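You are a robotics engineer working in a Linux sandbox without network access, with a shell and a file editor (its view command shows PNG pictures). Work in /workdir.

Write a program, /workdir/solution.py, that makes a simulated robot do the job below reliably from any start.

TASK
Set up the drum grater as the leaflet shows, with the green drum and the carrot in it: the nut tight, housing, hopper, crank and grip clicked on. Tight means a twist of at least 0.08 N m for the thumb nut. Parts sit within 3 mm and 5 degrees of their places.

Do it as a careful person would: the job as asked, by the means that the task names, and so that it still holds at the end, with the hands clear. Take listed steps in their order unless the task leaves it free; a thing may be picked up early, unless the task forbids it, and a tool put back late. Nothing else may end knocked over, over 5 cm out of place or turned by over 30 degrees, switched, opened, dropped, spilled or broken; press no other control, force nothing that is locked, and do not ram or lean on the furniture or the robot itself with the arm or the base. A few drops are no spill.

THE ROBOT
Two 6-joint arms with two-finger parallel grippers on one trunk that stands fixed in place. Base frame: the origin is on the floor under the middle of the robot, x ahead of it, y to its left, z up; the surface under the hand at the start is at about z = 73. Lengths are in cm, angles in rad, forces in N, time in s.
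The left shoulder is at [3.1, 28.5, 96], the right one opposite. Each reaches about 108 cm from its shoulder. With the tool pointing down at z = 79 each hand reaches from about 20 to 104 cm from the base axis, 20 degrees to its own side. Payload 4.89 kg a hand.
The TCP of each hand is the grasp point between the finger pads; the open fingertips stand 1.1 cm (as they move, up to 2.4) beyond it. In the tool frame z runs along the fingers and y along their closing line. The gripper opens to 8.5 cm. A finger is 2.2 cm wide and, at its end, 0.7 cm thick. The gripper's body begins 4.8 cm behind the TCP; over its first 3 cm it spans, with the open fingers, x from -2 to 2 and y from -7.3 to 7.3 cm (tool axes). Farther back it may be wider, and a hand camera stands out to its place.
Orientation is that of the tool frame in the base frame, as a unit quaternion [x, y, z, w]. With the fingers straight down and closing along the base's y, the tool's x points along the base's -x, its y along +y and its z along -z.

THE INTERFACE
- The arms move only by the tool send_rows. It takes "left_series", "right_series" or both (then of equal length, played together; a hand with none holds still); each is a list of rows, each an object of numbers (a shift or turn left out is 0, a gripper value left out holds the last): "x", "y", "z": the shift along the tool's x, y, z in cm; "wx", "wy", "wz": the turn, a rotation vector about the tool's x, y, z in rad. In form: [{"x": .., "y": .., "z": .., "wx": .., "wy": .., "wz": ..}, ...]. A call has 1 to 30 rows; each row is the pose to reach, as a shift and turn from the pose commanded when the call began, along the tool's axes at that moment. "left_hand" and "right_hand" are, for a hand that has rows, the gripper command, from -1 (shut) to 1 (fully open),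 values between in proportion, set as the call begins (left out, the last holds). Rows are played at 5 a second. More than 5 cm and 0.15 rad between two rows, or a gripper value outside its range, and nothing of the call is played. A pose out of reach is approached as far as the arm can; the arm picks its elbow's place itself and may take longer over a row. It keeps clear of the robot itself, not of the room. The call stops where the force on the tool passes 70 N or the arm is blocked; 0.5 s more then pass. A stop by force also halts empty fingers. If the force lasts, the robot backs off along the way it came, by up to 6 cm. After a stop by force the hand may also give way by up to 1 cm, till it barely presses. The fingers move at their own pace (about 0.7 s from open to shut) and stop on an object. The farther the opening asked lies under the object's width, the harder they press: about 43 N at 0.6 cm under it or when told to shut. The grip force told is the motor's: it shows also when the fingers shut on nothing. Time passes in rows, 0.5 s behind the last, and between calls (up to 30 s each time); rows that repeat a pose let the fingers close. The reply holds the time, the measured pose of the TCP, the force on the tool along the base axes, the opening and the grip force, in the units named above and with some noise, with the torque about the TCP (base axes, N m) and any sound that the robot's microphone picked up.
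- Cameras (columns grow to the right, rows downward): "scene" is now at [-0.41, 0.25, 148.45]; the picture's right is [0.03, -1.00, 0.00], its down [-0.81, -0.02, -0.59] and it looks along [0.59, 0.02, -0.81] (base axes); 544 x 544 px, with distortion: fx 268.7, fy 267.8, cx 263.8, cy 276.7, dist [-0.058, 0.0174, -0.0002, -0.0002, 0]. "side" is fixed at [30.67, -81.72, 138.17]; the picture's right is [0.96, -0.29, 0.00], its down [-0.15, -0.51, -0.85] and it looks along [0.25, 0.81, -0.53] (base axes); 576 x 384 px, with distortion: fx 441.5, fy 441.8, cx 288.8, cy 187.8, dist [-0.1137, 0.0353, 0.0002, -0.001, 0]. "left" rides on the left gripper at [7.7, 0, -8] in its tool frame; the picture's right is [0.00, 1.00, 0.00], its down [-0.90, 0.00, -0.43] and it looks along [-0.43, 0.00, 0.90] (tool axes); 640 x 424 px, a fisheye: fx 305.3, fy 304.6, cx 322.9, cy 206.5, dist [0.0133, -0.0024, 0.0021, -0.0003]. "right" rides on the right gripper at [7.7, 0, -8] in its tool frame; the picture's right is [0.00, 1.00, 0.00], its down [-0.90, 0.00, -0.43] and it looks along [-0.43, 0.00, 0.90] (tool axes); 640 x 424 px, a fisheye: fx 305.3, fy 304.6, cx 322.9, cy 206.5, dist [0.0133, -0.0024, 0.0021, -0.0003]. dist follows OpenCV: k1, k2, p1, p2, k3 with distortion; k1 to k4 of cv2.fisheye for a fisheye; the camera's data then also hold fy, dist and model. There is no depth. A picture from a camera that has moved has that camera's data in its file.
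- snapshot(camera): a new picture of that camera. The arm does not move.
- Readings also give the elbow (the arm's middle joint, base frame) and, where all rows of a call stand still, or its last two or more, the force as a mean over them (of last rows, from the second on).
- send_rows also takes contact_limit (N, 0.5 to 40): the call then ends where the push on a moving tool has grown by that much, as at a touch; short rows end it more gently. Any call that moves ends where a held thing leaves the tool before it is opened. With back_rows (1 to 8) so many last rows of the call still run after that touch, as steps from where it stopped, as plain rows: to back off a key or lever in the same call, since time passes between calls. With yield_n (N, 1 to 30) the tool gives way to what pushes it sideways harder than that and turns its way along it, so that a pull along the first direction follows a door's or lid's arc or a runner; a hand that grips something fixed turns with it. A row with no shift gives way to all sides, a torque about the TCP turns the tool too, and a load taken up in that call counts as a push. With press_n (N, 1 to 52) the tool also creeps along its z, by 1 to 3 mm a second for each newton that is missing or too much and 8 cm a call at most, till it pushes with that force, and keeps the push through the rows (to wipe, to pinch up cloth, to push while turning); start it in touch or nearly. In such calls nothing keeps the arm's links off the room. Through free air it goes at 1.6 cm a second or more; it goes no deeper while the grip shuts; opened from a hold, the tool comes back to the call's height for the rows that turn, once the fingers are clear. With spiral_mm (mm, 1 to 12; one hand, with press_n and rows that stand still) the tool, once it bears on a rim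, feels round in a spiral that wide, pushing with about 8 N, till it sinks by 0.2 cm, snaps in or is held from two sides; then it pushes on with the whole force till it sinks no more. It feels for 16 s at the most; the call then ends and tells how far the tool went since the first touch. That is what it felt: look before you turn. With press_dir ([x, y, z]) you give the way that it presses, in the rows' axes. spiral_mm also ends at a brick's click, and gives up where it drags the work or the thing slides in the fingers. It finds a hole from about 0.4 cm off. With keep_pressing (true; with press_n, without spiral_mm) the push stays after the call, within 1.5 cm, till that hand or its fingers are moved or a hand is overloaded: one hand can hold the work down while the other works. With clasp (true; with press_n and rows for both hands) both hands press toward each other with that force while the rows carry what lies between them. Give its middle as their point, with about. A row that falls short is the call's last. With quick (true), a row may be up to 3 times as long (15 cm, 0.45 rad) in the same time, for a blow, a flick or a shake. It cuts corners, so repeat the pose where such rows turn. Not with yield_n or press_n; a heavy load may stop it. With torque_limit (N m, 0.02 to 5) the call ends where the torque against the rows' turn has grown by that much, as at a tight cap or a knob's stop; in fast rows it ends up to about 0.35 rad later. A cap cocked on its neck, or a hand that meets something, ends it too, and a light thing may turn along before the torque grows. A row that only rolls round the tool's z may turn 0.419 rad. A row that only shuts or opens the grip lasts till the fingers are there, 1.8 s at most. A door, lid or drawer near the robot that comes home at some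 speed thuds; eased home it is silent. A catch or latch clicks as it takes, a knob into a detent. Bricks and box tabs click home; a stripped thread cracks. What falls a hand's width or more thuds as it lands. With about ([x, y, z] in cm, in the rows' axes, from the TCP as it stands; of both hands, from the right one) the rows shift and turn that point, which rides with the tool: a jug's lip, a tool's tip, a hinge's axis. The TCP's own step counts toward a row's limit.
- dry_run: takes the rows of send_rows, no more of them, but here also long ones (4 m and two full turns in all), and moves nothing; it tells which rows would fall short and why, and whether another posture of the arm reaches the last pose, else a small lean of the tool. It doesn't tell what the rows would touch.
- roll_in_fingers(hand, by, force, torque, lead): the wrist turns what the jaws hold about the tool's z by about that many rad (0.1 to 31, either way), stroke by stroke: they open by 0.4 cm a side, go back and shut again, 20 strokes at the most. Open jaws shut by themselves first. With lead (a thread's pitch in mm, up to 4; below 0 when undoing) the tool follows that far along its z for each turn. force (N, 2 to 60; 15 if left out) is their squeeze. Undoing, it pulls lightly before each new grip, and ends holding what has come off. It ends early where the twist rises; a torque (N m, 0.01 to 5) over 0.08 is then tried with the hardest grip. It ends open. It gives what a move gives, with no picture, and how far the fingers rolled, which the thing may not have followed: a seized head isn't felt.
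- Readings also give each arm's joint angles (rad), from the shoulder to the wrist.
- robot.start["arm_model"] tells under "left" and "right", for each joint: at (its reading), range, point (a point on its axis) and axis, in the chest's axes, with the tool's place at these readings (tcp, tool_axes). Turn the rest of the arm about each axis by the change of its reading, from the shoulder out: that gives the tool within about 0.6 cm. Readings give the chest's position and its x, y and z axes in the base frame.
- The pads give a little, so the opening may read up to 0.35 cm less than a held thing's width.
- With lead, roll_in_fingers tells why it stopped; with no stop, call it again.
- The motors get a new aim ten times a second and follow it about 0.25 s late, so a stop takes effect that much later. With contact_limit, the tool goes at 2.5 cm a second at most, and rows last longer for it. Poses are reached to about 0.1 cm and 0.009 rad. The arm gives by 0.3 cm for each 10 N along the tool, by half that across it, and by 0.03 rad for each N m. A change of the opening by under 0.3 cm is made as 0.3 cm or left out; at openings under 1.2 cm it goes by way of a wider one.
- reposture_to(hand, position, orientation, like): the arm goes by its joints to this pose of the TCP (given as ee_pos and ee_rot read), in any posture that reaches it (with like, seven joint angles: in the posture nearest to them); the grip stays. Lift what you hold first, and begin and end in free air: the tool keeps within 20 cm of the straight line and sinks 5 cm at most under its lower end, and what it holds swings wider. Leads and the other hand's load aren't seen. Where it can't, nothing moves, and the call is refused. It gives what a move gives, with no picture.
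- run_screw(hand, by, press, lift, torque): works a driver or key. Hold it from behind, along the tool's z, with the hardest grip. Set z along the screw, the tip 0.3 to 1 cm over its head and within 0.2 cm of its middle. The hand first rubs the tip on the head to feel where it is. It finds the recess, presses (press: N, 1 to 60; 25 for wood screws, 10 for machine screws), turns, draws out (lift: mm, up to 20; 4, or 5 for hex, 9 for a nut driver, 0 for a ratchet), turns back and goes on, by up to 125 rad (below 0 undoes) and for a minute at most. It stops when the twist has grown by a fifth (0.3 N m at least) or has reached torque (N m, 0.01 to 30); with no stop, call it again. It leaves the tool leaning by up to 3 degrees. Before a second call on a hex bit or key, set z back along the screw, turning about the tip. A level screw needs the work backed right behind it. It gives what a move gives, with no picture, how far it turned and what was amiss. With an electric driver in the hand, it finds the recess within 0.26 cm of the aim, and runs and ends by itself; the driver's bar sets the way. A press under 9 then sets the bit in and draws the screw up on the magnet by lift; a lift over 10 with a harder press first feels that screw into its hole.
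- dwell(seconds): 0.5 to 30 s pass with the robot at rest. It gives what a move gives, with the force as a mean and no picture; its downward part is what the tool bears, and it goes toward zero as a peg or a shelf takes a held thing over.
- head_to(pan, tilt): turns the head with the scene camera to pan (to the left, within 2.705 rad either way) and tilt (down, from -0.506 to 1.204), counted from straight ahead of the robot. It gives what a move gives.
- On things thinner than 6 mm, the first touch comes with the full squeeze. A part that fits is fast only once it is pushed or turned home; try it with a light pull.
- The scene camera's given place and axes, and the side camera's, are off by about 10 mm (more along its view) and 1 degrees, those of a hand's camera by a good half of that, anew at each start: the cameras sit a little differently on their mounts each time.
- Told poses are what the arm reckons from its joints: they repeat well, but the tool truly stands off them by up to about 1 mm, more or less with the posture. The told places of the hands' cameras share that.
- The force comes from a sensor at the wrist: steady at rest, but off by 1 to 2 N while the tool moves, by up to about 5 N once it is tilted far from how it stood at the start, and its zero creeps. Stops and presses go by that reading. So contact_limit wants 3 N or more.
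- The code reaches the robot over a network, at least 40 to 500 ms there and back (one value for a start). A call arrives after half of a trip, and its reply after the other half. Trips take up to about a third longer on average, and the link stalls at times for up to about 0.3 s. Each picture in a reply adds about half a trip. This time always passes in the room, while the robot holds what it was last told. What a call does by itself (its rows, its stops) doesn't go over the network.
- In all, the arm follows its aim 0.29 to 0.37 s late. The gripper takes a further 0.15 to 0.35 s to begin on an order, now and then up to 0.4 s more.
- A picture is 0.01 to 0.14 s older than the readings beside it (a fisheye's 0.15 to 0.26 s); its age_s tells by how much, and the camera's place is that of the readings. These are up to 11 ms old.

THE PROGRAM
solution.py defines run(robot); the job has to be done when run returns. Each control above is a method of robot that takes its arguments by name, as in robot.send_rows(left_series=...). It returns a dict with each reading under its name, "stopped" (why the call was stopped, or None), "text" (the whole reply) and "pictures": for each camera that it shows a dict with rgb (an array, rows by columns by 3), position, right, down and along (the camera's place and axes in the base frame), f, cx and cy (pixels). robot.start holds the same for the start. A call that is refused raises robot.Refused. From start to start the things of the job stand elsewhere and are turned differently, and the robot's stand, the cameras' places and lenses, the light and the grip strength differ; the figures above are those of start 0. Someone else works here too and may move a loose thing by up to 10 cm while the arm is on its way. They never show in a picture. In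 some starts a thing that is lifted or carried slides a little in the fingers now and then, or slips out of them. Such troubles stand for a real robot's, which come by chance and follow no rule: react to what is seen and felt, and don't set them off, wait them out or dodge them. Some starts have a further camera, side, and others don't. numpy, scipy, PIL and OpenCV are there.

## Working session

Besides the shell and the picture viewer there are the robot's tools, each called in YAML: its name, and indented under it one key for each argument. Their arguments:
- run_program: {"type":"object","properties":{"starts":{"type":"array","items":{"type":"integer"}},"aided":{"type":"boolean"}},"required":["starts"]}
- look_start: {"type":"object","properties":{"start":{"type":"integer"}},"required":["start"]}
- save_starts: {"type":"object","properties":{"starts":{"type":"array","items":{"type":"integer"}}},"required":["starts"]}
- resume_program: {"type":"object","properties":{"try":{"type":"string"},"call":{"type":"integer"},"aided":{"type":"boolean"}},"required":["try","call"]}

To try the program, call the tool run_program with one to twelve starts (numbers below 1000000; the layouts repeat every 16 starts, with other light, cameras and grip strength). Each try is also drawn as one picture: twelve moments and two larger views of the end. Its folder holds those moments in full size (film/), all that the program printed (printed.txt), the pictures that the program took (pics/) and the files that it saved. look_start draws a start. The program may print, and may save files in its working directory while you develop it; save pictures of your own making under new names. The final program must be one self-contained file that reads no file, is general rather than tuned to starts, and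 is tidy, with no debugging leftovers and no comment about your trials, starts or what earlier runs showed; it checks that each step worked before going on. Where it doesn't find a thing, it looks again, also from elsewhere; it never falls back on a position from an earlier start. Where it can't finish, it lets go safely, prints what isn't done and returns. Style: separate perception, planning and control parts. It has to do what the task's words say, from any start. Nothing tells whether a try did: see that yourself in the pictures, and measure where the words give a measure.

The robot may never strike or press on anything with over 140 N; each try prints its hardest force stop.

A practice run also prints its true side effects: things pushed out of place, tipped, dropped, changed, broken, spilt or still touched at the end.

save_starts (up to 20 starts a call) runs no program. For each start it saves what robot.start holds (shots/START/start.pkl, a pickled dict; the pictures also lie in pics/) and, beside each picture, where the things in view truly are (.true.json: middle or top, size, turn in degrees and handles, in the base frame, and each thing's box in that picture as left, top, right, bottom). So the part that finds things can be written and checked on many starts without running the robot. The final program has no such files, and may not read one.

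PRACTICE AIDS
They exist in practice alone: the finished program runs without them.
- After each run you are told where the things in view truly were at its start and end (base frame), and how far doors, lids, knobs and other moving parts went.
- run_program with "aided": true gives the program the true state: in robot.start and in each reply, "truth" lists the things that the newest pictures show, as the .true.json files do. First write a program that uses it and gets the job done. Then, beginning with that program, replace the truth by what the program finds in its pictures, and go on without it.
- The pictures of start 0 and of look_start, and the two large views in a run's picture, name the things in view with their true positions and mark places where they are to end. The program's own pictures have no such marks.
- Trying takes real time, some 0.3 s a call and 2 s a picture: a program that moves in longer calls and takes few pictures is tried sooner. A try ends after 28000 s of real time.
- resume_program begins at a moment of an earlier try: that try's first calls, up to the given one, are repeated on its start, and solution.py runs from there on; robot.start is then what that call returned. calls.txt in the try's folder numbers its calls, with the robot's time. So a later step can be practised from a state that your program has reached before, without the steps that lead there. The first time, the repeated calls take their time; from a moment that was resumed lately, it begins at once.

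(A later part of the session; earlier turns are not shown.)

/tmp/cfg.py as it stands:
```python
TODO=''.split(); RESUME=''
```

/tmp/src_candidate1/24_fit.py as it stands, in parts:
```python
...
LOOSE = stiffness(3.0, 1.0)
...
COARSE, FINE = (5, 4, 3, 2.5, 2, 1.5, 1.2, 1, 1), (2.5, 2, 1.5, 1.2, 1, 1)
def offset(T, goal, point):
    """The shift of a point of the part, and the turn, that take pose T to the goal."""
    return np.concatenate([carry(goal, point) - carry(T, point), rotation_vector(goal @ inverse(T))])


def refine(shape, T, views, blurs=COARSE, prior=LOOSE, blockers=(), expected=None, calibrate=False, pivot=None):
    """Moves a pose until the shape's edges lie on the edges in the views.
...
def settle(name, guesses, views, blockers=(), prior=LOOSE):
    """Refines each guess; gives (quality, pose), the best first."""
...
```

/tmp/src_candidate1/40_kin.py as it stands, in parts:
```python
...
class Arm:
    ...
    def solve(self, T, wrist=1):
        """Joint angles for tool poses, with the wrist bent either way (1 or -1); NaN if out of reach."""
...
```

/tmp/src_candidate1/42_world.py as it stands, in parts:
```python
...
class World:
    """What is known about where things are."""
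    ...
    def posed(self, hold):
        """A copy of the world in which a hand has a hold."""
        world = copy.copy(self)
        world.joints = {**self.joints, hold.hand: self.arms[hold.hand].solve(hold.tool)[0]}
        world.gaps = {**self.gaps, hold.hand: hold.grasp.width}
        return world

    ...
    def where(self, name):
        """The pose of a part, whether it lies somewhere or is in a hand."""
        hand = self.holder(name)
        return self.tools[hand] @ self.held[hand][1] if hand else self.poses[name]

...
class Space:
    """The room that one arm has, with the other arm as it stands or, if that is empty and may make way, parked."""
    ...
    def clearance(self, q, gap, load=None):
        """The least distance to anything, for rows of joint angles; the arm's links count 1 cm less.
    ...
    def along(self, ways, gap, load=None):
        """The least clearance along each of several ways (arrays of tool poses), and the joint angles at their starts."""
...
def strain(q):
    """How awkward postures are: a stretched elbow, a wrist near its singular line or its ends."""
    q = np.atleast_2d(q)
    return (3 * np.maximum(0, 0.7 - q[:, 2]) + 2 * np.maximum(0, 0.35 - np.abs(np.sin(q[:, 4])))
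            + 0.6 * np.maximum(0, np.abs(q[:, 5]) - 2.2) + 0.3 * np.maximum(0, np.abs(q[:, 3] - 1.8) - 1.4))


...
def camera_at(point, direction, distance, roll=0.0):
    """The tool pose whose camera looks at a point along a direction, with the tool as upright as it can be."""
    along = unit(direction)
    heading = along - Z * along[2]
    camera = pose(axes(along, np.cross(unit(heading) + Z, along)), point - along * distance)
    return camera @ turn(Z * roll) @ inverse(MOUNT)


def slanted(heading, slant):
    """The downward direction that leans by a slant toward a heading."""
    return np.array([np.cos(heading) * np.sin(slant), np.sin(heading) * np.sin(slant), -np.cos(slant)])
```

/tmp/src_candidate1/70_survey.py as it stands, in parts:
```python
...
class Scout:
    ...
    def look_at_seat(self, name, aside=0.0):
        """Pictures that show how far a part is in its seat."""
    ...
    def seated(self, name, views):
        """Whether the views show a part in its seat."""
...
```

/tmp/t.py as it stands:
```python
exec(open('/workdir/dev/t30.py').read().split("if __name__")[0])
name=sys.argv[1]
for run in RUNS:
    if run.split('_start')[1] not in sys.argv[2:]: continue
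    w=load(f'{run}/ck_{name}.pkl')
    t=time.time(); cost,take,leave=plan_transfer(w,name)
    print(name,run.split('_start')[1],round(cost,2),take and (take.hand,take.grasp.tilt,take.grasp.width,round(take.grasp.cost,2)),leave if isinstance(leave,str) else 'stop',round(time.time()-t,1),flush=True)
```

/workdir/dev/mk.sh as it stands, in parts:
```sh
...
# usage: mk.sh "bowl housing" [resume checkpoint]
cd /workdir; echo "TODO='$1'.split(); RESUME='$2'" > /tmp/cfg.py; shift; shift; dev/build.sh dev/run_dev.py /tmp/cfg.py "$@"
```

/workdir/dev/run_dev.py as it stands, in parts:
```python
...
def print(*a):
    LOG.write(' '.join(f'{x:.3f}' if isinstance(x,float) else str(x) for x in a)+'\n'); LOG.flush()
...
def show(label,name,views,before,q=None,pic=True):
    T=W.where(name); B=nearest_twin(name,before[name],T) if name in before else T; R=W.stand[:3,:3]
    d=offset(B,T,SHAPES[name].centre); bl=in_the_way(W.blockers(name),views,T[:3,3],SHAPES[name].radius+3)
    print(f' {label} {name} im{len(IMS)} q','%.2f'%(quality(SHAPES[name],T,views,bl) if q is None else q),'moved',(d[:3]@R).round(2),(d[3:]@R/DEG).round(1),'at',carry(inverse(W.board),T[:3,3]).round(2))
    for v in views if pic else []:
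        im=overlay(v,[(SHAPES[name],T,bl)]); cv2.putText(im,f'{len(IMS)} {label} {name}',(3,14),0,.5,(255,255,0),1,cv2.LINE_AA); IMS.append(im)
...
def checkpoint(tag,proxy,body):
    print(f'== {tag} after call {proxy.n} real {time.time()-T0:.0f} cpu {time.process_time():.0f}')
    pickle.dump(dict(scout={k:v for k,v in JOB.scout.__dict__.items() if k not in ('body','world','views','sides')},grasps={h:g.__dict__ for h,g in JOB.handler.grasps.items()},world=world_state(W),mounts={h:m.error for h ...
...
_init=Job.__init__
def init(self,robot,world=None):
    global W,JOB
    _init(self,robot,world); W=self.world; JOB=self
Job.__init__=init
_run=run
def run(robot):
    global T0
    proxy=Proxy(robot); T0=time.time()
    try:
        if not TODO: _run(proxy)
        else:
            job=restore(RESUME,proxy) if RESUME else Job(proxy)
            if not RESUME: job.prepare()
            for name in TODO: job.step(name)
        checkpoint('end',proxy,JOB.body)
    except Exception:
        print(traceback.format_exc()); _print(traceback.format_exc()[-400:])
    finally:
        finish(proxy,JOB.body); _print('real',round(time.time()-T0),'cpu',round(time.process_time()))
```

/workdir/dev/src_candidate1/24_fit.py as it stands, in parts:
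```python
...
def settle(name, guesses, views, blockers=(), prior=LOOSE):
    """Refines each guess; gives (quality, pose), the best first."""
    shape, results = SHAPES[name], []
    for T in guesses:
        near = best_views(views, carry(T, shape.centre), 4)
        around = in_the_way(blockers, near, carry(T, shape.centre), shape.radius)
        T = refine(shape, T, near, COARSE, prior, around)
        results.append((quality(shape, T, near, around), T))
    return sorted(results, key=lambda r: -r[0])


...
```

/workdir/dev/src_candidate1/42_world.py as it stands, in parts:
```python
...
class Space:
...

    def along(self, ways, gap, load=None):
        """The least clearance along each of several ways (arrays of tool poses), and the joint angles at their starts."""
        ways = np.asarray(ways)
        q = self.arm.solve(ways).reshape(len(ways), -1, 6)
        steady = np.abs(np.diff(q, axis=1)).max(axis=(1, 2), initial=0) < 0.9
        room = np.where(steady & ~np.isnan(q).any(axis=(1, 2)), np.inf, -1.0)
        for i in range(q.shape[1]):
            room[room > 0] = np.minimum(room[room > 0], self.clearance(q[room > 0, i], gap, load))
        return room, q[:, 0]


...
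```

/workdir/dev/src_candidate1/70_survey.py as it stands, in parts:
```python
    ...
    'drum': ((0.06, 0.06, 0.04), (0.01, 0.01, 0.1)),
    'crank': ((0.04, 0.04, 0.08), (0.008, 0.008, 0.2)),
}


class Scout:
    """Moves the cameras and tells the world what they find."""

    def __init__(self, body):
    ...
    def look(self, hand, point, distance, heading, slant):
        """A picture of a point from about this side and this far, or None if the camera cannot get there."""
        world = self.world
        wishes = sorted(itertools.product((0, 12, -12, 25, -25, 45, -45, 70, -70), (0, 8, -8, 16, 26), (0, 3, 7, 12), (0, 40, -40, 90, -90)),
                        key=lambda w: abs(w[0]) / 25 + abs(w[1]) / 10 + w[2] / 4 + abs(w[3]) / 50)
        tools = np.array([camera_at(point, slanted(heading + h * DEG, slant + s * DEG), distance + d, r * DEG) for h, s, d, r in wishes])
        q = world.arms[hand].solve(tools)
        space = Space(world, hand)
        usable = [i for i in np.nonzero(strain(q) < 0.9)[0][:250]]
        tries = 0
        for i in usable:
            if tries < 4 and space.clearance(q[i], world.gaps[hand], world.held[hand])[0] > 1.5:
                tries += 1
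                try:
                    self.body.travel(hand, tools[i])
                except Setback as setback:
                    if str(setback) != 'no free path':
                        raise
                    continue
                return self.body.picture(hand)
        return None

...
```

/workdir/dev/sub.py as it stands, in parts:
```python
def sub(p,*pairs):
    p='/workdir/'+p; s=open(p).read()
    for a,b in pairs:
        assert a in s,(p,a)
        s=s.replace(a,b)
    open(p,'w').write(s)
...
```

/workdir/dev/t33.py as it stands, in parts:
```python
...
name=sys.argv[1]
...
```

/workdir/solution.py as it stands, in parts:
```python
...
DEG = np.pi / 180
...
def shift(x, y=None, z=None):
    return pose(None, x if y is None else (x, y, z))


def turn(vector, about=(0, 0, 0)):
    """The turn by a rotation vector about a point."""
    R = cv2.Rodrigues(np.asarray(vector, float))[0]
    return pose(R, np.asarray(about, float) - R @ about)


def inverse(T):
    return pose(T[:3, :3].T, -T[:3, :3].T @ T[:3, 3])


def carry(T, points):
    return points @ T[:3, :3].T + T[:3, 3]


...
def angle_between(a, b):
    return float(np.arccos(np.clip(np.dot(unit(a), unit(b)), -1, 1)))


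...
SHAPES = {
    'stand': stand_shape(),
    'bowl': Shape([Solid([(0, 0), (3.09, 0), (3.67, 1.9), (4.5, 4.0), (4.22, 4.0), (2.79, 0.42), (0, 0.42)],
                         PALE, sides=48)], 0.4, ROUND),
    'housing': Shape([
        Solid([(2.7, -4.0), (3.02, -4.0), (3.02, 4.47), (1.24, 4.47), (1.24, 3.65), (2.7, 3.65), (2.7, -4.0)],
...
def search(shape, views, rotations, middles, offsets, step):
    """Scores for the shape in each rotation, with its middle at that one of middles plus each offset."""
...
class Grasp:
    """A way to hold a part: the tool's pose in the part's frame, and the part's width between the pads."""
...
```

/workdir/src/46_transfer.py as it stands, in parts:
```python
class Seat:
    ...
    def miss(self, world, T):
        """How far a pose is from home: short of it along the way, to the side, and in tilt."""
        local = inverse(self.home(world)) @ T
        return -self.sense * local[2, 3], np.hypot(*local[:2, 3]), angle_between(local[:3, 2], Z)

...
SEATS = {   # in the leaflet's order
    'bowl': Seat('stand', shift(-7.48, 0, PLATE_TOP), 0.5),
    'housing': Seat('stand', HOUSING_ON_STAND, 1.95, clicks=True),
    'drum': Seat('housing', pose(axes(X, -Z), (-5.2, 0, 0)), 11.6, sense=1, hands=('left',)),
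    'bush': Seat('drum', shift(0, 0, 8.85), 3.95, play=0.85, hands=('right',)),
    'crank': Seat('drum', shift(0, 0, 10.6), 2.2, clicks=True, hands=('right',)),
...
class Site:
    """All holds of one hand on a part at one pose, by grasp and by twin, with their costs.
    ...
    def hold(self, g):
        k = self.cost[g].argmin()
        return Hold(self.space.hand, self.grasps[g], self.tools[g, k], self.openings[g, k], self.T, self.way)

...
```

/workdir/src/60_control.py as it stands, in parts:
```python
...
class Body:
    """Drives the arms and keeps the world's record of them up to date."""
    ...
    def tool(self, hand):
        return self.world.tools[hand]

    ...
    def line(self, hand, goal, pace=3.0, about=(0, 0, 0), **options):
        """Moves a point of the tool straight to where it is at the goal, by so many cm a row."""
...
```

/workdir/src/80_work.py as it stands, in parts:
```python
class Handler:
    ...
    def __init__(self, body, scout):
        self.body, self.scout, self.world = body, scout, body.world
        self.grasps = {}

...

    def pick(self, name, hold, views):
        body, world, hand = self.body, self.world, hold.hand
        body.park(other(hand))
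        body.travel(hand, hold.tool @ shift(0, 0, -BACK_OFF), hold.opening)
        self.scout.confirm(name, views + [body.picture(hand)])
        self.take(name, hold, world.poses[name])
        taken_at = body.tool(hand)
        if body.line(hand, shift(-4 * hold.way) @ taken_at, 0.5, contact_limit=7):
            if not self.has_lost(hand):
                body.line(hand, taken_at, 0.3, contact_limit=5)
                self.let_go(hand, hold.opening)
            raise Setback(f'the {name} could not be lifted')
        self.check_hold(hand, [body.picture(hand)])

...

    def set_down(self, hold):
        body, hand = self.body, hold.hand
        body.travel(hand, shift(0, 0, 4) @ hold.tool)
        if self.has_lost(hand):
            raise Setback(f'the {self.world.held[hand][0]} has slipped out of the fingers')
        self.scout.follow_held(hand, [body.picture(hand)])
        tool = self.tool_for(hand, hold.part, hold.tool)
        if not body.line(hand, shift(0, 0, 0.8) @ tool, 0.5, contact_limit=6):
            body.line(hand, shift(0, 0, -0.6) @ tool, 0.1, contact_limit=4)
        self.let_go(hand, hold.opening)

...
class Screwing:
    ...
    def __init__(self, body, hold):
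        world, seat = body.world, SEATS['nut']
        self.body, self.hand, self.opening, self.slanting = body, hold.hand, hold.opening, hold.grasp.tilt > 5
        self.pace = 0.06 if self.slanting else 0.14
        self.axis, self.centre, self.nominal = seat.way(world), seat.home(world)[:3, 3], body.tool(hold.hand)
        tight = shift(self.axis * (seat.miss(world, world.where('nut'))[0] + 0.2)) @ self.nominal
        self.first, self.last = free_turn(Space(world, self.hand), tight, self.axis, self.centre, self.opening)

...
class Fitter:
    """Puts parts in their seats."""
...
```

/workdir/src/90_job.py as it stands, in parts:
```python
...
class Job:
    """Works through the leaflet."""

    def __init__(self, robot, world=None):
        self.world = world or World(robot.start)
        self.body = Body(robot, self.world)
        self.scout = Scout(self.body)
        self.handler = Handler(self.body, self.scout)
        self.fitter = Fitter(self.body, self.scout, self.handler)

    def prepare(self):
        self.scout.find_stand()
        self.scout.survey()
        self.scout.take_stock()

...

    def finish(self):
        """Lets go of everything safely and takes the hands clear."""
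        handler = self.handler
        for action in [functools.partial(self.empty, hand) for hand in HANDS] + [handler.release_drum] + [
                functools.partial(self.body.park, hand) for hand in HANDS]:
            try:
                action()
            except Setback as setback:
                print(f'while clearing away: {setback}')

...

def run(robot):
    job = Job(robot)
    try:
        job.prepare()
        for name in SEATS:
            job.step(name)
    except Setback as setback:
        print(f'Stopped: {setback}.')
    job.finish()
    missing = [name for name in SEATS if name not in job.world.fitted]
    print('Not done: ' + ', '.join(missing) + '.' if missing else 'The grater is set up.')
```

```bash
cd /workdir; cat src/40_kin.py src/50_find.py; cat dev/build.sh; grep -n "^# ----" solution.py
```

```text
# ---------------------------------------------------------------- planning

HANDS = ('left', 'right')


def other(hand):
    return HANDS[hand == 'left']


class Arm:
    """The kinematics of one six-joint arm. The left arm is the right one's mirror image."""

    def __init__(self, start, hand):
        model = start['arm_model'][hand]
        used = [0, 1, 3, 4, 5, 6]
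        self.mirror = np.array([1.0, 1.0 if hand == 'right' else -1.0, 1.0])
        points = np.array(model['point'])[used] * self.mirror
        across = np.array([-np.sin(model['at'][0]), np.cos(model['at'][0]), 0])
        self.base = points[0] + np.array(start['chest position']) * self.mirror
        self.upper, self.fore = (np.linalg.norm(np.cross(points[i + 1] - points[i], across)) for i in (1, 2))
        self.aside = (points[4] - points[0]) @ across
        tcp, tool_z = np.array(model['tcp']) * self.mirror, np.array(model['tool_axes'][2]) * self.mirror
        self.hand = (tcp - points[4]) @ tool_z
        self.wrist = np.linalg.norm(tcp - self.hand * tool_z - points[4])
        self.low, self.high = np.array(model['range'])[used].T
        self.high[4] = 2.5   # bent farther, the hand may meet the forearm

    def forward(self, q):
        """For rows of joint angles, the tool's poses and the points where the links meet."""
        q = np.atleast_2d(q)
        c, s = np.cos(q[:, 0]), np.sin(q[:, 0])
        ahead, across = np.column_stack([c, s, 0 * c]), np.column_stack([-s, c, 0 * c])

        def leaning(angle):
            return ahead * np.sin(angle)[:, None] + Z * np.cos(angle)[:, None]

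        elbow = self.base + self.upper * leaning(q[:, 1])
        end = elbow + self.fore * leaning(q[:, 1] + q[:, 2])
        link = leaning(q[:, 1] + q[:, 2] - q[:, 3] + np.pi / 2)
        first = end + self.aside * across
        second = first + self.wrist * link
        z = across * np.cos(q[:, 4:5]) + np.cross(across, link) * np.sin(q[:, 4:5])
        x = -link * np.cos(q[:, 5:6]) - np.cross(z, link) * np.sin(q[:, 5:6])
        T = np.zeros((len(q), 4, 4))
        T[:, :3, 0], T[:, :3, 2], T[:, :3, 3] = x * self.mirror, z * self.mirror, (second + self.hand * z) * self.mirror
        T[:, :3, 1], T[:, 3, 3] = np.cross(T[:, :3, 2], T[:, :3, 0]), 1
        return T, np.stack([self.base + 0 * elbow, elbow, end, first, second], axis=1) * self.mirror

    def solve(self, T, wrist=1):
        """Joint angles for tool poses, with the wrist bent either way (1 or -1); NaN if out of reach."""
        T = np.reshape(T, (-1, 4, 4))
        x, z = T[:, :3, 0] * self.mirror, T[:, :3, 2] * self.mirror
        second = T[:, :3, 3] * self.mirror - self.hand * z - self.base
        with np.errstate(invalid='ignore', divide='ignore'):
            pan = np.arctan2(second[:, 1], second[:, 0]) - np.arcsin(self.aside / np.hypot(second[:, 0], second[:, 1]))
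            c, s = np.cos(pan), np.sin(pan)
            ahead, across = np.column_stack([c, s, 0 * c]), np.column_stack([-s, c, 0 * c])
            link = np.cross(z, across)
            link *= wrist / np.linalg.norm(link, axis=1, keepdims=True)
            first = second - self.wrist * link
            out, up = np.sum(first * ahead, axis=1), first[:, 2]
            elbow = np.arccos((out ** 2 + up ** 2 - self.upper ** 2 - self.fore ** 2) / (2 * self.upper * self.fore))
            lift = np.arctan2(out, up) - np.arctan2(self.fore * np.sin(elbow), self.upper + self.fore * np.cos(elbow))
            pitch = lift + elbow - np.arctan2(-link[:, 2], np.sum(link * ahead, axis=1))
            pitch = (pitch - self.low[3]) % (2 * np.pi) + self.low[3]
            bend = wrist * np.arccos(np.clip(np.sum(z * across, axis=1), -1, 1))
            roll = np.arctan2(-np.sum(x * np.cross(z, link), axis=1), -np.sum(x * link, axis=1))
            q = np.column_stack([pan, lift, elbow, pitch, bend, roll])
            spare = np.array([0.05, 0.05, 0.2, 0.05, 0.05, 0.05])
            q[~np.all((q > self.low + spare) & (q < self.high - spare), axis=1)] = np.nan
        return q


LOOSE_PARTS = ('housing', 'bowl', 'drum', 'spare drum', 'hopper', 'pusher', 'carrot', 'crank', 'nut', 'grip', 'bush')
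CLEAR, SURE, LIKELY = 0.66, 0.55, 0.4   # qualities of a fit
UPRIGHT = stiffness(3.0, (0.002, 0.002, 1.0))


def ends_swapped(name, T):
    """The poses that a part may as well be said to have: either end of the carrot can be its top."""
    if name != 'carrot':
        return [T]
    return [P for P in (T, T @ turn(X * np.pi, SHAPES[name].centre)) if P[2, 2] > -0.5]


def supported(world, name, points):
    """Whether a part with these points on its skin rests on the table, the board, the stand's plate or its rack."""
    def lowest(margin):
        ground = world.level - BOARD_THICK * (world.off_board(points) > margin) + PLATE_TOP * (world.off_plate(points) < margin)
        return np.percentile(points[:, 2] - ground, 1)

    return lowest(-0.6) > -0.5 and lowest(0.4) < 0.6 + RESTING_ON.get(name, 0)


def plausible(world, name, T, fit):
    """Whether a loose part could lie so: in its seat, or not inside another thing and, unless clearly seen, on the ground."""
    if name in SEATS and SEATS[name].begun(world, T):
        return True
    shape = SHAPES[name]
    points = carry(T, shape.skin)
    if fit < CLEAR and not supported(world, name, points):
        return False
    centre = carry(T, shape.centre)
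    if 'leaflet' in world.poses:
        x, y, z = carry(inverse(world.poses['leaflet']), centre)
        if abs(x) < 21 and y > 0.58 * z - 1.2:
            return False
    for other_shape, where in world.things([name, 'leaflet', *world.vague()]):
        local = carry(inverse(where), np.vstack([centre, (points[::7] + centre) / 2]))
        if np.linalg.norm(local[0] - other_shape.centre) < other_shape.radius + shape.radius:
            if np.mean(cKDTree(other_shape.skin).query(local)[0] < 0.45) > 0.25:
                return False
    return True


def work_spots(world, near=None, reach=0.0):
    """The middles of the tiles that cover the board and the table round it, or of those within reach of some points."""
    grid = itertools.product(np.arange(-51, 47, 6.0), np.arange(-24, 29, 6.0), (0,))
    spots = carry(world.board, np.array(list(grid), float))[:, :2]
    if near is None:
        return spots
    return spots[np.linalg.norm(spots[:, None] - np.array(near)[:, :2], axis=2).min(axis=1) < reach]


def locate(world, name, views, spots, tile=6.0, guesses=(), refuted=()):
    """The best (quality, pose) of a loose part around some spots, other than at poses that have proved false."""
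    shape = SHAPES[name]
    blockers = world.blockers(name)

    def levels(spot):
        return world.levels(spot, tile / 2 + 0.7 * shape.radius)

    def ranked(poses):
        results = [(fit, ends_swapped(name, T)[0]) for fit, T in settle(name, poses, views, blockers)]
        return [(fit, T) for fit, T in results
                if plausible(world, name, T, fit) and not any(alike(name, T, false, 2.0, 4.0) for false in refuted)]

    rough = candidates(name, views, spots, tile, levels, count=10)
    found = ranked([*guesses, *rough])
    if not found or found[0][0] < SURE + 0.07:
        places = [carry(T, shape.centre)[:2] for T in [T for _, T in found[:2]] + rough[:4]]
        places = [p for i, p in enumerate(places) if all(np.linalg.norm(p - q) > 2 for q in places[:i])]
        found += ranked(candidates(name, views, places, 5.0, levels, anyhow=True, count=10))
    return max(found, key=lambda r: r[0], default=(0.0, None))


def locate_stand(views, level):
    """The best (quality, pose) of the stand, in views from cameras whose mounts are not yet known."""
    shape, results = SHAPES['stand'], []
    spots = list(itertools.product(range(36, 100, 12), range(-48, 49, 12)))
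    for T in candidates('stand', views, spots, 12, lambda spot: [level], count=8):
        T = refine(shape, T, views, ROUGH, UPRIGHT, calibrate=True)
        results.append((quality(shape, T, views), T))
        for view in views:
            view.mount.error = np.eye(4)
    return max(results, key=lambda r: r[0], default=(0.0, None))


def relocate_stand(world, shape, views, blockers):
    """The best (quality, pose) of the stand after it has been shifted by up to a hand's width."""
    guesses = candidates('stand', views, work_spots(world, [carry(world.stand, SHAPES['stand'].centre)], 14), 6.0,
                         lambda spot: [world.level])
    guesses += [world.stand @ shift(x, y, 0) for x, y in ((0, 0), (-2, 0), (2, 0), (0, -2), (0, 2))]
    fits = [refine(shape, T, views, ROUGH, stiffness((3, 3, 0.08), (0.002, 0.002, 1.0)), blockers)
            for T in guesses if apart(T, world.stand)[1] < 45 * DEG]
    return max(((quality(shape, T, views, blockers), T) for T in fits), key=lambda r: r[0])


def locate_bystander(name, zone, views):
    """The best (quality, pose) of the leaflet or the pot in a zone of the table."""
    shape = BYSTANDERS[name][0]
    front = carry(zone, np.array([(x, -12.0, z) for x in range(-20, 21, 5) for z in (0, 8)]))
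    views = sorted(views, key=lambda view: -view.shows(view.project(front)).sum())[:6]

    def best(guesses):
        fits = [refine(shape, T, views, (12, 9, 6, 4, 3, 2, 1.5, 1), stiffness((9, 9, 0.1), (0.005, 0.005, 1))) for T in guesses]
        return max(((quality(shape, T, views), T) for T in fits), key=lambda r: r[0])

    _, rough = best([zone @ shift(x, y, 0) @ turn(Z * a * DEG) for x in (-5, 0, 5) for y in (-15, -12, -9, -6, -1) for a in (-4, 4)])
    return best([rough @ shift(x, 0, 0) for x in np.arange(-7.5, 8, 1.5)])


def measure_lying(world, name, T, views):
    """The exact pose of a loose part. One that stands about upright is taken to stand level, unless it is seen to lean."""
    shape = SHAPES[name]
    blockers = in_the_way(world.blockers(name), views, carry(T, shape.centre), shape.radius)
    T = refine(shape, T, views, FINE, LOOSE, blockers)
    up = T[:3, 2] * np.sign(T[2, 2])
    if angle_between(up, Z) < 12 * DEG:
        level = refine(shape, turn(swing(up, Z), carry(T, shape.centre)) @ T, views, FINE[1:], UPRIGHT, blockers)
        if angle_between(up, Z) < 4 * DEG or quality(shape, level, views, blockers) > quality(shape, T, views, blockers):
            return level
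    return T


def slid_poses(name, lies, gap):
    """The poses in the tool frame to which a part can slide and turn between the pads while they stay this far apart."""
    skin = carry(lies, SHAPES[name].skin)
    skin = skin[np.abs(skin[:, 1]) < gap / 2 + 1.4]
    skin = skin[::1 + len(skin) // 700]
    steps, tip = np.arange(-3, 3.1, 0.3), fingertip(gap)
    shifts = np.array(list(itertools.product(steps, (0,), steps)))
    poses = []
    for angle in np.arange(-48, 49, 6) * DEG:
        turned = turn(Y * angle, Z * 1.5)
        x, y, z = (carry(turned, skin) + shifts[:, None]).transpose(2, 0, 1)
        pinched = (np.abs(x) < 1.1) & (z < tip) & (z > tip - 3.8)
        width = y.max(axis=1, where=pinched, initial=-9) - y.min(axis=1, where=pinched, initial=9)
        in_palm = ((np.abs(x) < 1.5) & (np.abs(y) < 2.3) & (z < -4.9)).any(axis=1)
        poses += [shift(s) @ turned @ lies for s in shifts[(np.abs(width - gap) < 0.45) & ~in_palm]]
    return np.reshape(poses, (-1, 4, 4))


def slid_candidates(name, tool, lies, gap, views, count=8):
    """The likeliest poses of a part that has slid in the fingers."""
    shape, kept = SHAPES[name], []
    poses = tool @ slid_poses(name, lies, gap)
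    if len(poses):
        scores = search(shape, views, poses[:, :3, :3], poses[:, :3, :3] @ shape.centre + poses[:, :3, 3], np.zeros((1, 3)), 0.3)
        for T in poses[np.argsort(-scores[:, 0])[:40 * count]]:
            if len(kept) < count and not any(alike(name, T, K, 0.55, 13 * DEG) for K in kept):
                kept.append(T)
    return kept


def rack_under(world, name):
    """The pose of the rack that a drum or the crank lies on."""
    T = world.poses[name]
    return pose(axes(Z, T[:3, 0] if name == 'crank' else np.cross(T[:3, 2], Z)), [*T[:2, 3], world.level])
#!/bin/bash
# usage: build.sh [extra file appended]
cd /workdir; cat src/[0-9]*.py > solution.py; for f in "$@"; do cat $f >> solution.py; done; python3 -m py_compile solution.py
84:# ---------------------------------------------------------------- shapes
366:# ---------------------------------------------------------------- perception
759:# ---------------------------------------------------------------- planning
1760:# ---------------------------------------------------------------- control
2862:# ---------------------------------------------------------------- job
```

```bash
cd /workdir; cat > /tmp/unused.py <<'EOF'
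import ast,re,collections
src=open('solution.py').read(); tree=ast.parse(src)
names=collections.Counter(n.id for n in ast.walk(tree) if isinstance(n,ast.Name) and isinstance(n.ctx,ast.Load))
attrs=collections.Counter(n.attr for n in ast.walk(tree) if isinstance(n,ast.Attribute) and isinstance(n.ctx,ast.Load))
for n in ast.walk(tree):
    if isinstance(n,(ast.FunctionDef,ast.ClassDef)) and not names[n.name] and not attrs[n.name] and not n.name.startswith('__'): print('unused def',n.name)
for n in tree.body:
    if isinstance(n,ast.Assign):
        for t in ast.walk(n.targets[0]):
            if isinstance(t,ast.Name) and not names[t.id]: print('unused const',t.id)
stored={n.attr for n in ast.walk(tree) if isinstance(n,ast.Attribute) and isinstance(n.ctx,ast.Store)}
print('attrs never read',[a for a in stored if not attrs[a]])
calls=collections.defaultdict(list)
for n in ast.walk(tree):
    if isinstance(n,ast.Call): calls[n.func.attr if isinstance(n.func,ast.Attribute) else getattr(n.func,'id','')].append(n)
for c in [tree]+[n for n in ast.walk(tree) if isinstance(n,ast.ClassDef)]:
  for f in c.body:
    if not isinstance(f,ast.FunctionDef): continue
    used={n.id for n in ast.walk(f) if isinstance(n,ast.Name) and isinstance(n.ctx,ast.Load)}
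    for a in f.args.args:
        if a.arg not in used and a.arg!='self': print('unused arg',f.name,a.arg)
    for n in ast.walk(f):
        if isinstance(n,ast.Name) and isinstance(n.ctx,ast.Store) and n.id not in used and n.id!='_': print('unused local',f.name,n.id)
    args=[a.arg for a in f.args.args if a.arg!='self']; nd=len(f.args.defaults); key=c.name if f.name=='__init__' else f.name
    for i,a in list(enumerate(args))[len(args)-nd:] if nd else []:
        if not any(len(k.args)>i or any(isinstance(x,ast.Starred) for x in k.args) or any(kw.arg in (a,None) for kw in k.keywords) for k in calls[key]): print('default never overridden',key,a)
    if not ast.get_docstring(f) and len(f.body)>4 and f.name!='__init__': print('no docstring',key,len(f.body))
print('long lines',[(i+1,len(l)) for i,l in enumerate(src.split('\n')) if len(l)>135])
print([l for l in src.split('\n') if re.search(r'#|"""',l) and re.search(r'\b(start \d|trial|earlier run|layout|debug|TODO|tried)\b',l)])
EOF
python3 /tmp/unused.py
```

```text
unused def run
attrs never read []
default never overridden settle prior
default never overridden fingertip_hold opening
default never overridden slid_candidates count
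no docstring run 5
no docstring _sample_edges 10
default never overridden _sample_faces count
no docstring _sample_faces 7
default never overridden hides margin
no docstring _mask_gripper 6
no docstring _clearance 14
default never overridden along load
default never overridden line about
no docstring pick 8
no docstring set_down 7
default never overridden Job world
long lines [(1435, 137), (1508, 136), (1976, 141), (1978, 137), (2374, 136)]
['ROUND = 24   # a turned part looks the same after any turn; this many of them are tried', '    """Something went otherwise than planned; the step may be tried again."""']
```

```bash
cd /workdir; grep -n "wrist=\|solve(.*, -1)\|\.solve(.*, 1)" src/*.py; for n in 1435 1508 1976 1978 2374; do sed -n ${n}p solution.py; done; grep -n "\.along(" src/*.py | cut -c1-170; grep -n "settle(" src/*.py | cut -c1-170; grep -n "about" src/60_control.py src/80_work.py src/70_survey.py | cut -c1-150
```

```text
src/40_kin.py:51:    def solve(self, T, wrist=1):
src/42_world.py:280:    room = space.clearance(space.arm.solve(ways), gap, load).reshape(len(ways), -1)
src/80_work.py:347:        room = Space(world, hand).clearance(world.arms[hand].solve([before_seat(STANDOFF + d) for d in (3, 2, 1)]),
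    room, q = Space(world, 'right', ['carrot'], making_way=True).along([[shift(0, 0, d) @ T for d in (0, 3, 6)] for T in tools], opening)
        site = Site(Space(world.posed(show), taker, [name]), name, show.part, travel=0.0, grasps=wanted, slacks=(1.6, 1.0), upright=0.2)
        wishes = sorted(itertools.product((0, 12, -12, 25, -25, 45, -45, 70, -70), (0, 8, -8, 16, 26), (0, 3, 7, 12), (0, 40, -40, 90, -90)),
        tools = np.array([camera_at(point, slanted(heading + h * DEG, slant + s * DEG), distance + d, r * DEG) for h, s, d, r in wishes])
        return Grasp(inverse(lies), min(planned.width, self.world.gaps[hand] + 0.1), angle_between(lies[:3, 2], -Z) / DEG, planned.cost)
src/46_transfer.py:110:        closed = self.space.along([drawn], grasp.width)[0][0]
src/46_transfer.py:113:            room = self.space.along([[G @ shift(0, 0, -d) for d in (0, BACK_OFF / 2, BACK_OFF)]], grasp.opening(slack))[0][0]
src/46_transfer.py:195:    room, q = Space(world, 'right', ['carrot'], making_way=True).along([[shift(0, 0, d) @ T for d in (0, 3, 6)] for T in tools], opening)
src/46_transfer.py:273:            room = Space(world.posed(take), giver, [name]).along(away, opening)[0][0]
src/24_fit.py:198:def settle(name, guesses, views, blockers=(), prior=LOOSE):
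src/50_find.py:63:        results = [(fit, ends_swapped(name, T)[0]) for fit, T in settle(name, poses, views, blockers)]
src/70_survey.py:139:            fit, T = settle(name, in_seat, views, world.blockers(name))[0]
src/70_survey.py:193:            if best_views(views, carry(T, centre), 1) and settle(neighbour, [T], views, world.blockers(neighbour))[0][0] < 0.25:
src/60_control.py:45:        """The force on a tool and the torque about its TCP, counted from the last taring."""
src/60_control.py:59:        """The torque in N m that a hand feels about an axis through a point."""
src/60_control.py:86:    def line(self, hand, goal, pace=3.0, about=(0, 0, 0), **options):
src/60_control.py:89:        about = np.asarray(about, float)
src/60_control.py:90:        step = offset(here, goal, about)
src/60_control.py:93:        return self.play(hand, [shift(k * step[:3]) @ turn(k * step[3:], carry(here, about)) @ here
src/80_work.py:373:        """Pushes lightly while giving way sideways, going round a small circle and rocking about the way."""
src/70_survey.py:3:PLAY = {   # how far a fitted part may be off its seat: along its axes, and about them
src/70_survey.py:25:        """A picture of a point from about this side and this far, or None if the camera cannot get there."""
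src/70_survey.py:231:        """Measures how the part lies in the fingers; tells whether that is still about as it was."""
```

```bash
cd /workdir; git mv src/50_find.py src/26_find.py 2>/dev/null || mv src/50_find.py src/26_find.py; cat > /tmp/e.py <<'EOF'
exec(open('/workdir/dev/sub.py').read())
sub('src/40_kin.py',
('''    def solve(self, T, wrist=1):
        """Joint angles for tool poses, with the wrist bent either way (1 or -1); NaN if out of reach."""''',
'''    def solve(self, T):
        """Joint angles for tool poses; NaN if out of reach."""'''),
('link *= wrist / np.linalg.norm(link, axis=1, keepdims=True)','link /= np.linalg.norm(link, axis=1, keepdims=True)'),
('bend = wrist * np.arccos','bend = np.arccos'))
sub('src/24_fit.py',('def settle(name, guesses, views, blockers=(), prior=LOOSE):','def settle(name, guesses, views, blockers):'),
('T = refine(shape, T, near, COARSE, prior, around)','T = refine(shape, T, near, COARSE, LOOSE, around)'))
sub('src/42_world.py',('def along(self, ways, gap, load=None):','def along(self, ways, gap):'),
('self.clearance(q[room > 0, i], gap, load))','self.clearance(q[room > 0, i], gap))'))
sub('src/46_transfer.py',
('''    room, q = Space(world, 'right', ['carrot'], making_way=True).along([[shift(0, 0, d) @ T for d in (0, 3, 6)] for T in tools], opening)
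''','''    space = Space(world, 'right', ['carrot'], making_way=True)
    room, q = space.along([[shift(0, 0, d) @ T for d in (0, 3, 6)] for T in tools], opening)
'''),
('''        site = Site(Space(world.posed(show), taker, [name]), name, show.part, travel=0.0, grasps=wanted, slacks=(1.6, 1.0), upright=0.2)
''','''        space = Space(world.posed(show), taker, [name])
        site = Site(space, name, show.part, travel=0.0, grasps=wanted, slacks=(1.6, 1.0), upright=0.2)
'''))
sub('src/60_control.py',
('''    def line(self, hand, goal, pace=3.0, about=(0, 0, 0), **options):
        """Moves a point of the tool straight to where it is at the goal, by so many cm a row."""
        here = self.tool(hand)
        about = np.asarray(about, float)
        step = offset(here, goal, about)
''','''    def line(self, hand, goal, pace=3.0, **options):
        """Moves the tool straight to a pose, by so many cm a row."""
        here = self.tool(hand)
        step = offset(here, goal, np.zeros(3))
'''),('turn(k * step[3:], carry(here, about))','turn(k * step[3:], here[:3, 3])'))
sub('src/70_survey.py',
('''        wishes = sorted(itertools.product((0, 12, -12, 25, -25, 45, -45, 70, -70), (0, 8, -8, 16, 26), (0, 3, 7, 12), (0, 40, -40, 90, -90)),
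                        key=lambda w: abs(w[0]) / 25 + abs(w[1]) / 10 + w[2] / 4 + abs(w[3]) / 50)
        tools = np.array([camera_at(point, slanted(heading + h * DEG, slant + s * DEG), distance + d, r * DEG) for h, s, d, r in wishes])
''','''        tools = np.array([camera_at(point, slanted(heading + h * DEG, slant + s * DEG), distance + d, r * DEG)
                          for h, s, d, r in VIEW_CHANGES])
'''),
('''        usable = [i for i in np.nonzero(strain(q) < 0.9)[0][:250]]
        tries = 0
        for i in usable:
''','''        tries = 0
        for i in np.nonzero(strain(q) < 0.9)[0][:250]:
'''),
('''(0.008, 0.008, 0.2)),
}
''','''(0.008, 0.008, 0.2)),
}
# By how much a view may differ from the wished one, the mildest change first: heading, slant, distance and roll.
VIEW_CHANGES = sorted(
    itertools.product((0, 12, -12, 25, -25, 45, -45, 70, -70), (0, 8, -8, 16, 26), (0, 3, 7, 12), (0, 40, -40, 90, -90)),
    key=lambda change: abs(change[0]) / 25 + abs(change[1]) / 10 + change[2] / 4 + abs(change[3]) / 50)
'''))
sub('src/80_work.py',
('''        return Grasp(inverse(lies), min(planned.width, self.world.gaps[hand] + 0.1), angle_between(lies[:3, 2], -Z) / DEG, planned.cost)
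''','''        width = min(planned.width, self.world.gaps[hand] + 0.1)
        return Grasp(inverse(lies), width, angle_between(lies[:3, 2], -Z) / DEG, planned.cost)
'''),
('''    def pick(self, name, hold, views):
''','''    def pick(self, name, hold, views):
        """Goes to a loose part, sees that it is still there, lifts it and checks the hold."""
'''),
('''    def set_down(self, hold):
''','''    def set_down(self, hold):
        """Takes the held part to a place, lowers it until it touches, and lets it go."""
'''))
sub('src/90_job.py',
('''    def __init__(self, robot, world=None):
        self.world = world or World(robot.start)
''','''    def __init__(self, robot):
        self.world = World(robot.start)
'''),
('''    def finish(self):
''','''    def check_bowl(self):
        """Looks whether the bowl, which nothing holds, has stayed in its place, and puts it back if not."""
        views = self.scout.look_at_seat('bowl')
        self.world.fitted.remove('bowl')
        if self.scout.seated('bowl', views):
            self.world.fitted.append('bowl')
        else:
            self.step('bowl')

    def finish(self):
'''),
('''def run(robot):
    job = Job(robot)
''','''def run(robot):
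    """Does the job, leaves the hands empty and clear whatever happens, and tells how far it got."""
    job = Job(robot)
'''),
('''            job.step(name)
    except Setback as setback:
        print(f'Stopped: {setback}.')
''','''            job.step(name)
        job.check_bowl()
    except Exception as trouble:
        print(f'Stopped: {trouble}.')
'''))
sub('dev/run_dev.py',
('''    _init(self,robot,world); W=self.world; JOB=self''','''    global World
    K=World
    if world: World=lambda start: world
    _init(self,robot); World=K; W=self.world; JOB=self'''),
('''        if not TODO: _run(proxy)
''','''        if not TODO:
            job=Job(proxy); job.prepare()
            for name in SEATS: job.step(name)
            checkpoint('check',proxy,JOB.body); job.check_bowl(); job.finish()
'''))
EOF
python3 /tmp/e.py; cat > dev/inject.py <<'EOF'

# ---- injected drops
CAP=2300; MAXREC=6
DROP=dict(plan=None)
def _drop_plan():
    rng=np.random.default_rng(int(abs(W.board[0,3]*1000+W.board[1,3]*777+W.board[0,0]*1e4)))
    names=['housing','drum','bush','crank','nut','grip','hopper','carrot','pusher']
    DROP['plan']={n:(rng.choice(['travel','near','close'],p=[.5,.3,.2]),rng.uniform(0.45,1.0)) for n in names if rng.uniform()<(0.85 if n in('drum','hopper','carrot','pusher','housing') else 0.45)}
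    print('DROP PLAN',DROP['plan'])
_lu=Fitter.line_up
def lu(self,hand,name):
    if DROP['plan'] is None: _drop_plan()
    DROP['on']=(hand,name); DROP['k']=0
    try: return _lu(self,hand,name)
    finally: DROP['on']=None
Fitter.line_up=lu
_pl=Body.play
def pl(self,hand,poses,opening=None,**o):
    on=DROP.get('on')
    if on and on[0]==hand and on[1] in DROP['plan']:
        kind,share=DROP['plan'][on[1]]; seat=SEATS[on[1]]
        short=seat.miss(W,poses[-1]@W.held[hand][1])[0]-seat.drop-seat.lead
        now='travel' if DROP['k']==0 else 'near' if short>1 else 'close'
        DROP['k']+=1
        if now==kind:
            del DROP['plan'][on[1]]
            _pl(self,hand,poses[:max(1,int(share*len(poses)))],opening,**o)
            _pl(self,hand,[self.tool(hand)]*2,min(8.5,W.gaps[hand]+1.6)); 
            print(' INJECTED DROP',on[1],kind,carry(inverse(W.stand)@W.where(on[1]),SHAPES[on[1]].centre).round(1))
            _pl(self,hand,[self.tool(hand)]*2,0)
            return 'the held thing left the tool' if kind=='travel' else None
    return _pl(self,hand,poses,opening,**o)
Body.play=pl
EOF
dev/build.sh; python3 /tmp/unused.py; cp solution.py dev/final_candidate_4.py; export OPENBLAS_NUM_THREADS=1; timeout 60 python3 /tmp/t.py pusher 40 20; dev/mk.sh "" "" dev/inject.py
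```

```text
unused def run
attrs never read []
default never overridden slid_candidates count
default never overridden fingertip_hold opening
no docstring _sample_edges 10
default never overridden _sample_faces count
no docstring _sample_faces 7
default never overridden hides margin
no docstring _mask_gripper 6
no docstring _clearance 14
long lines []
['ROUND = 24   # a turned part looks the same after any turn; this many of them are tried', '    """Something went otherwise than planned; the step may be tried again."""']
pusher 20 0.52 ('left', 0, 2.64, 0.3) seat 1.1
pusher 40 4.89 ('left', 90, 3.18, 0.0) other hand 2.0
```

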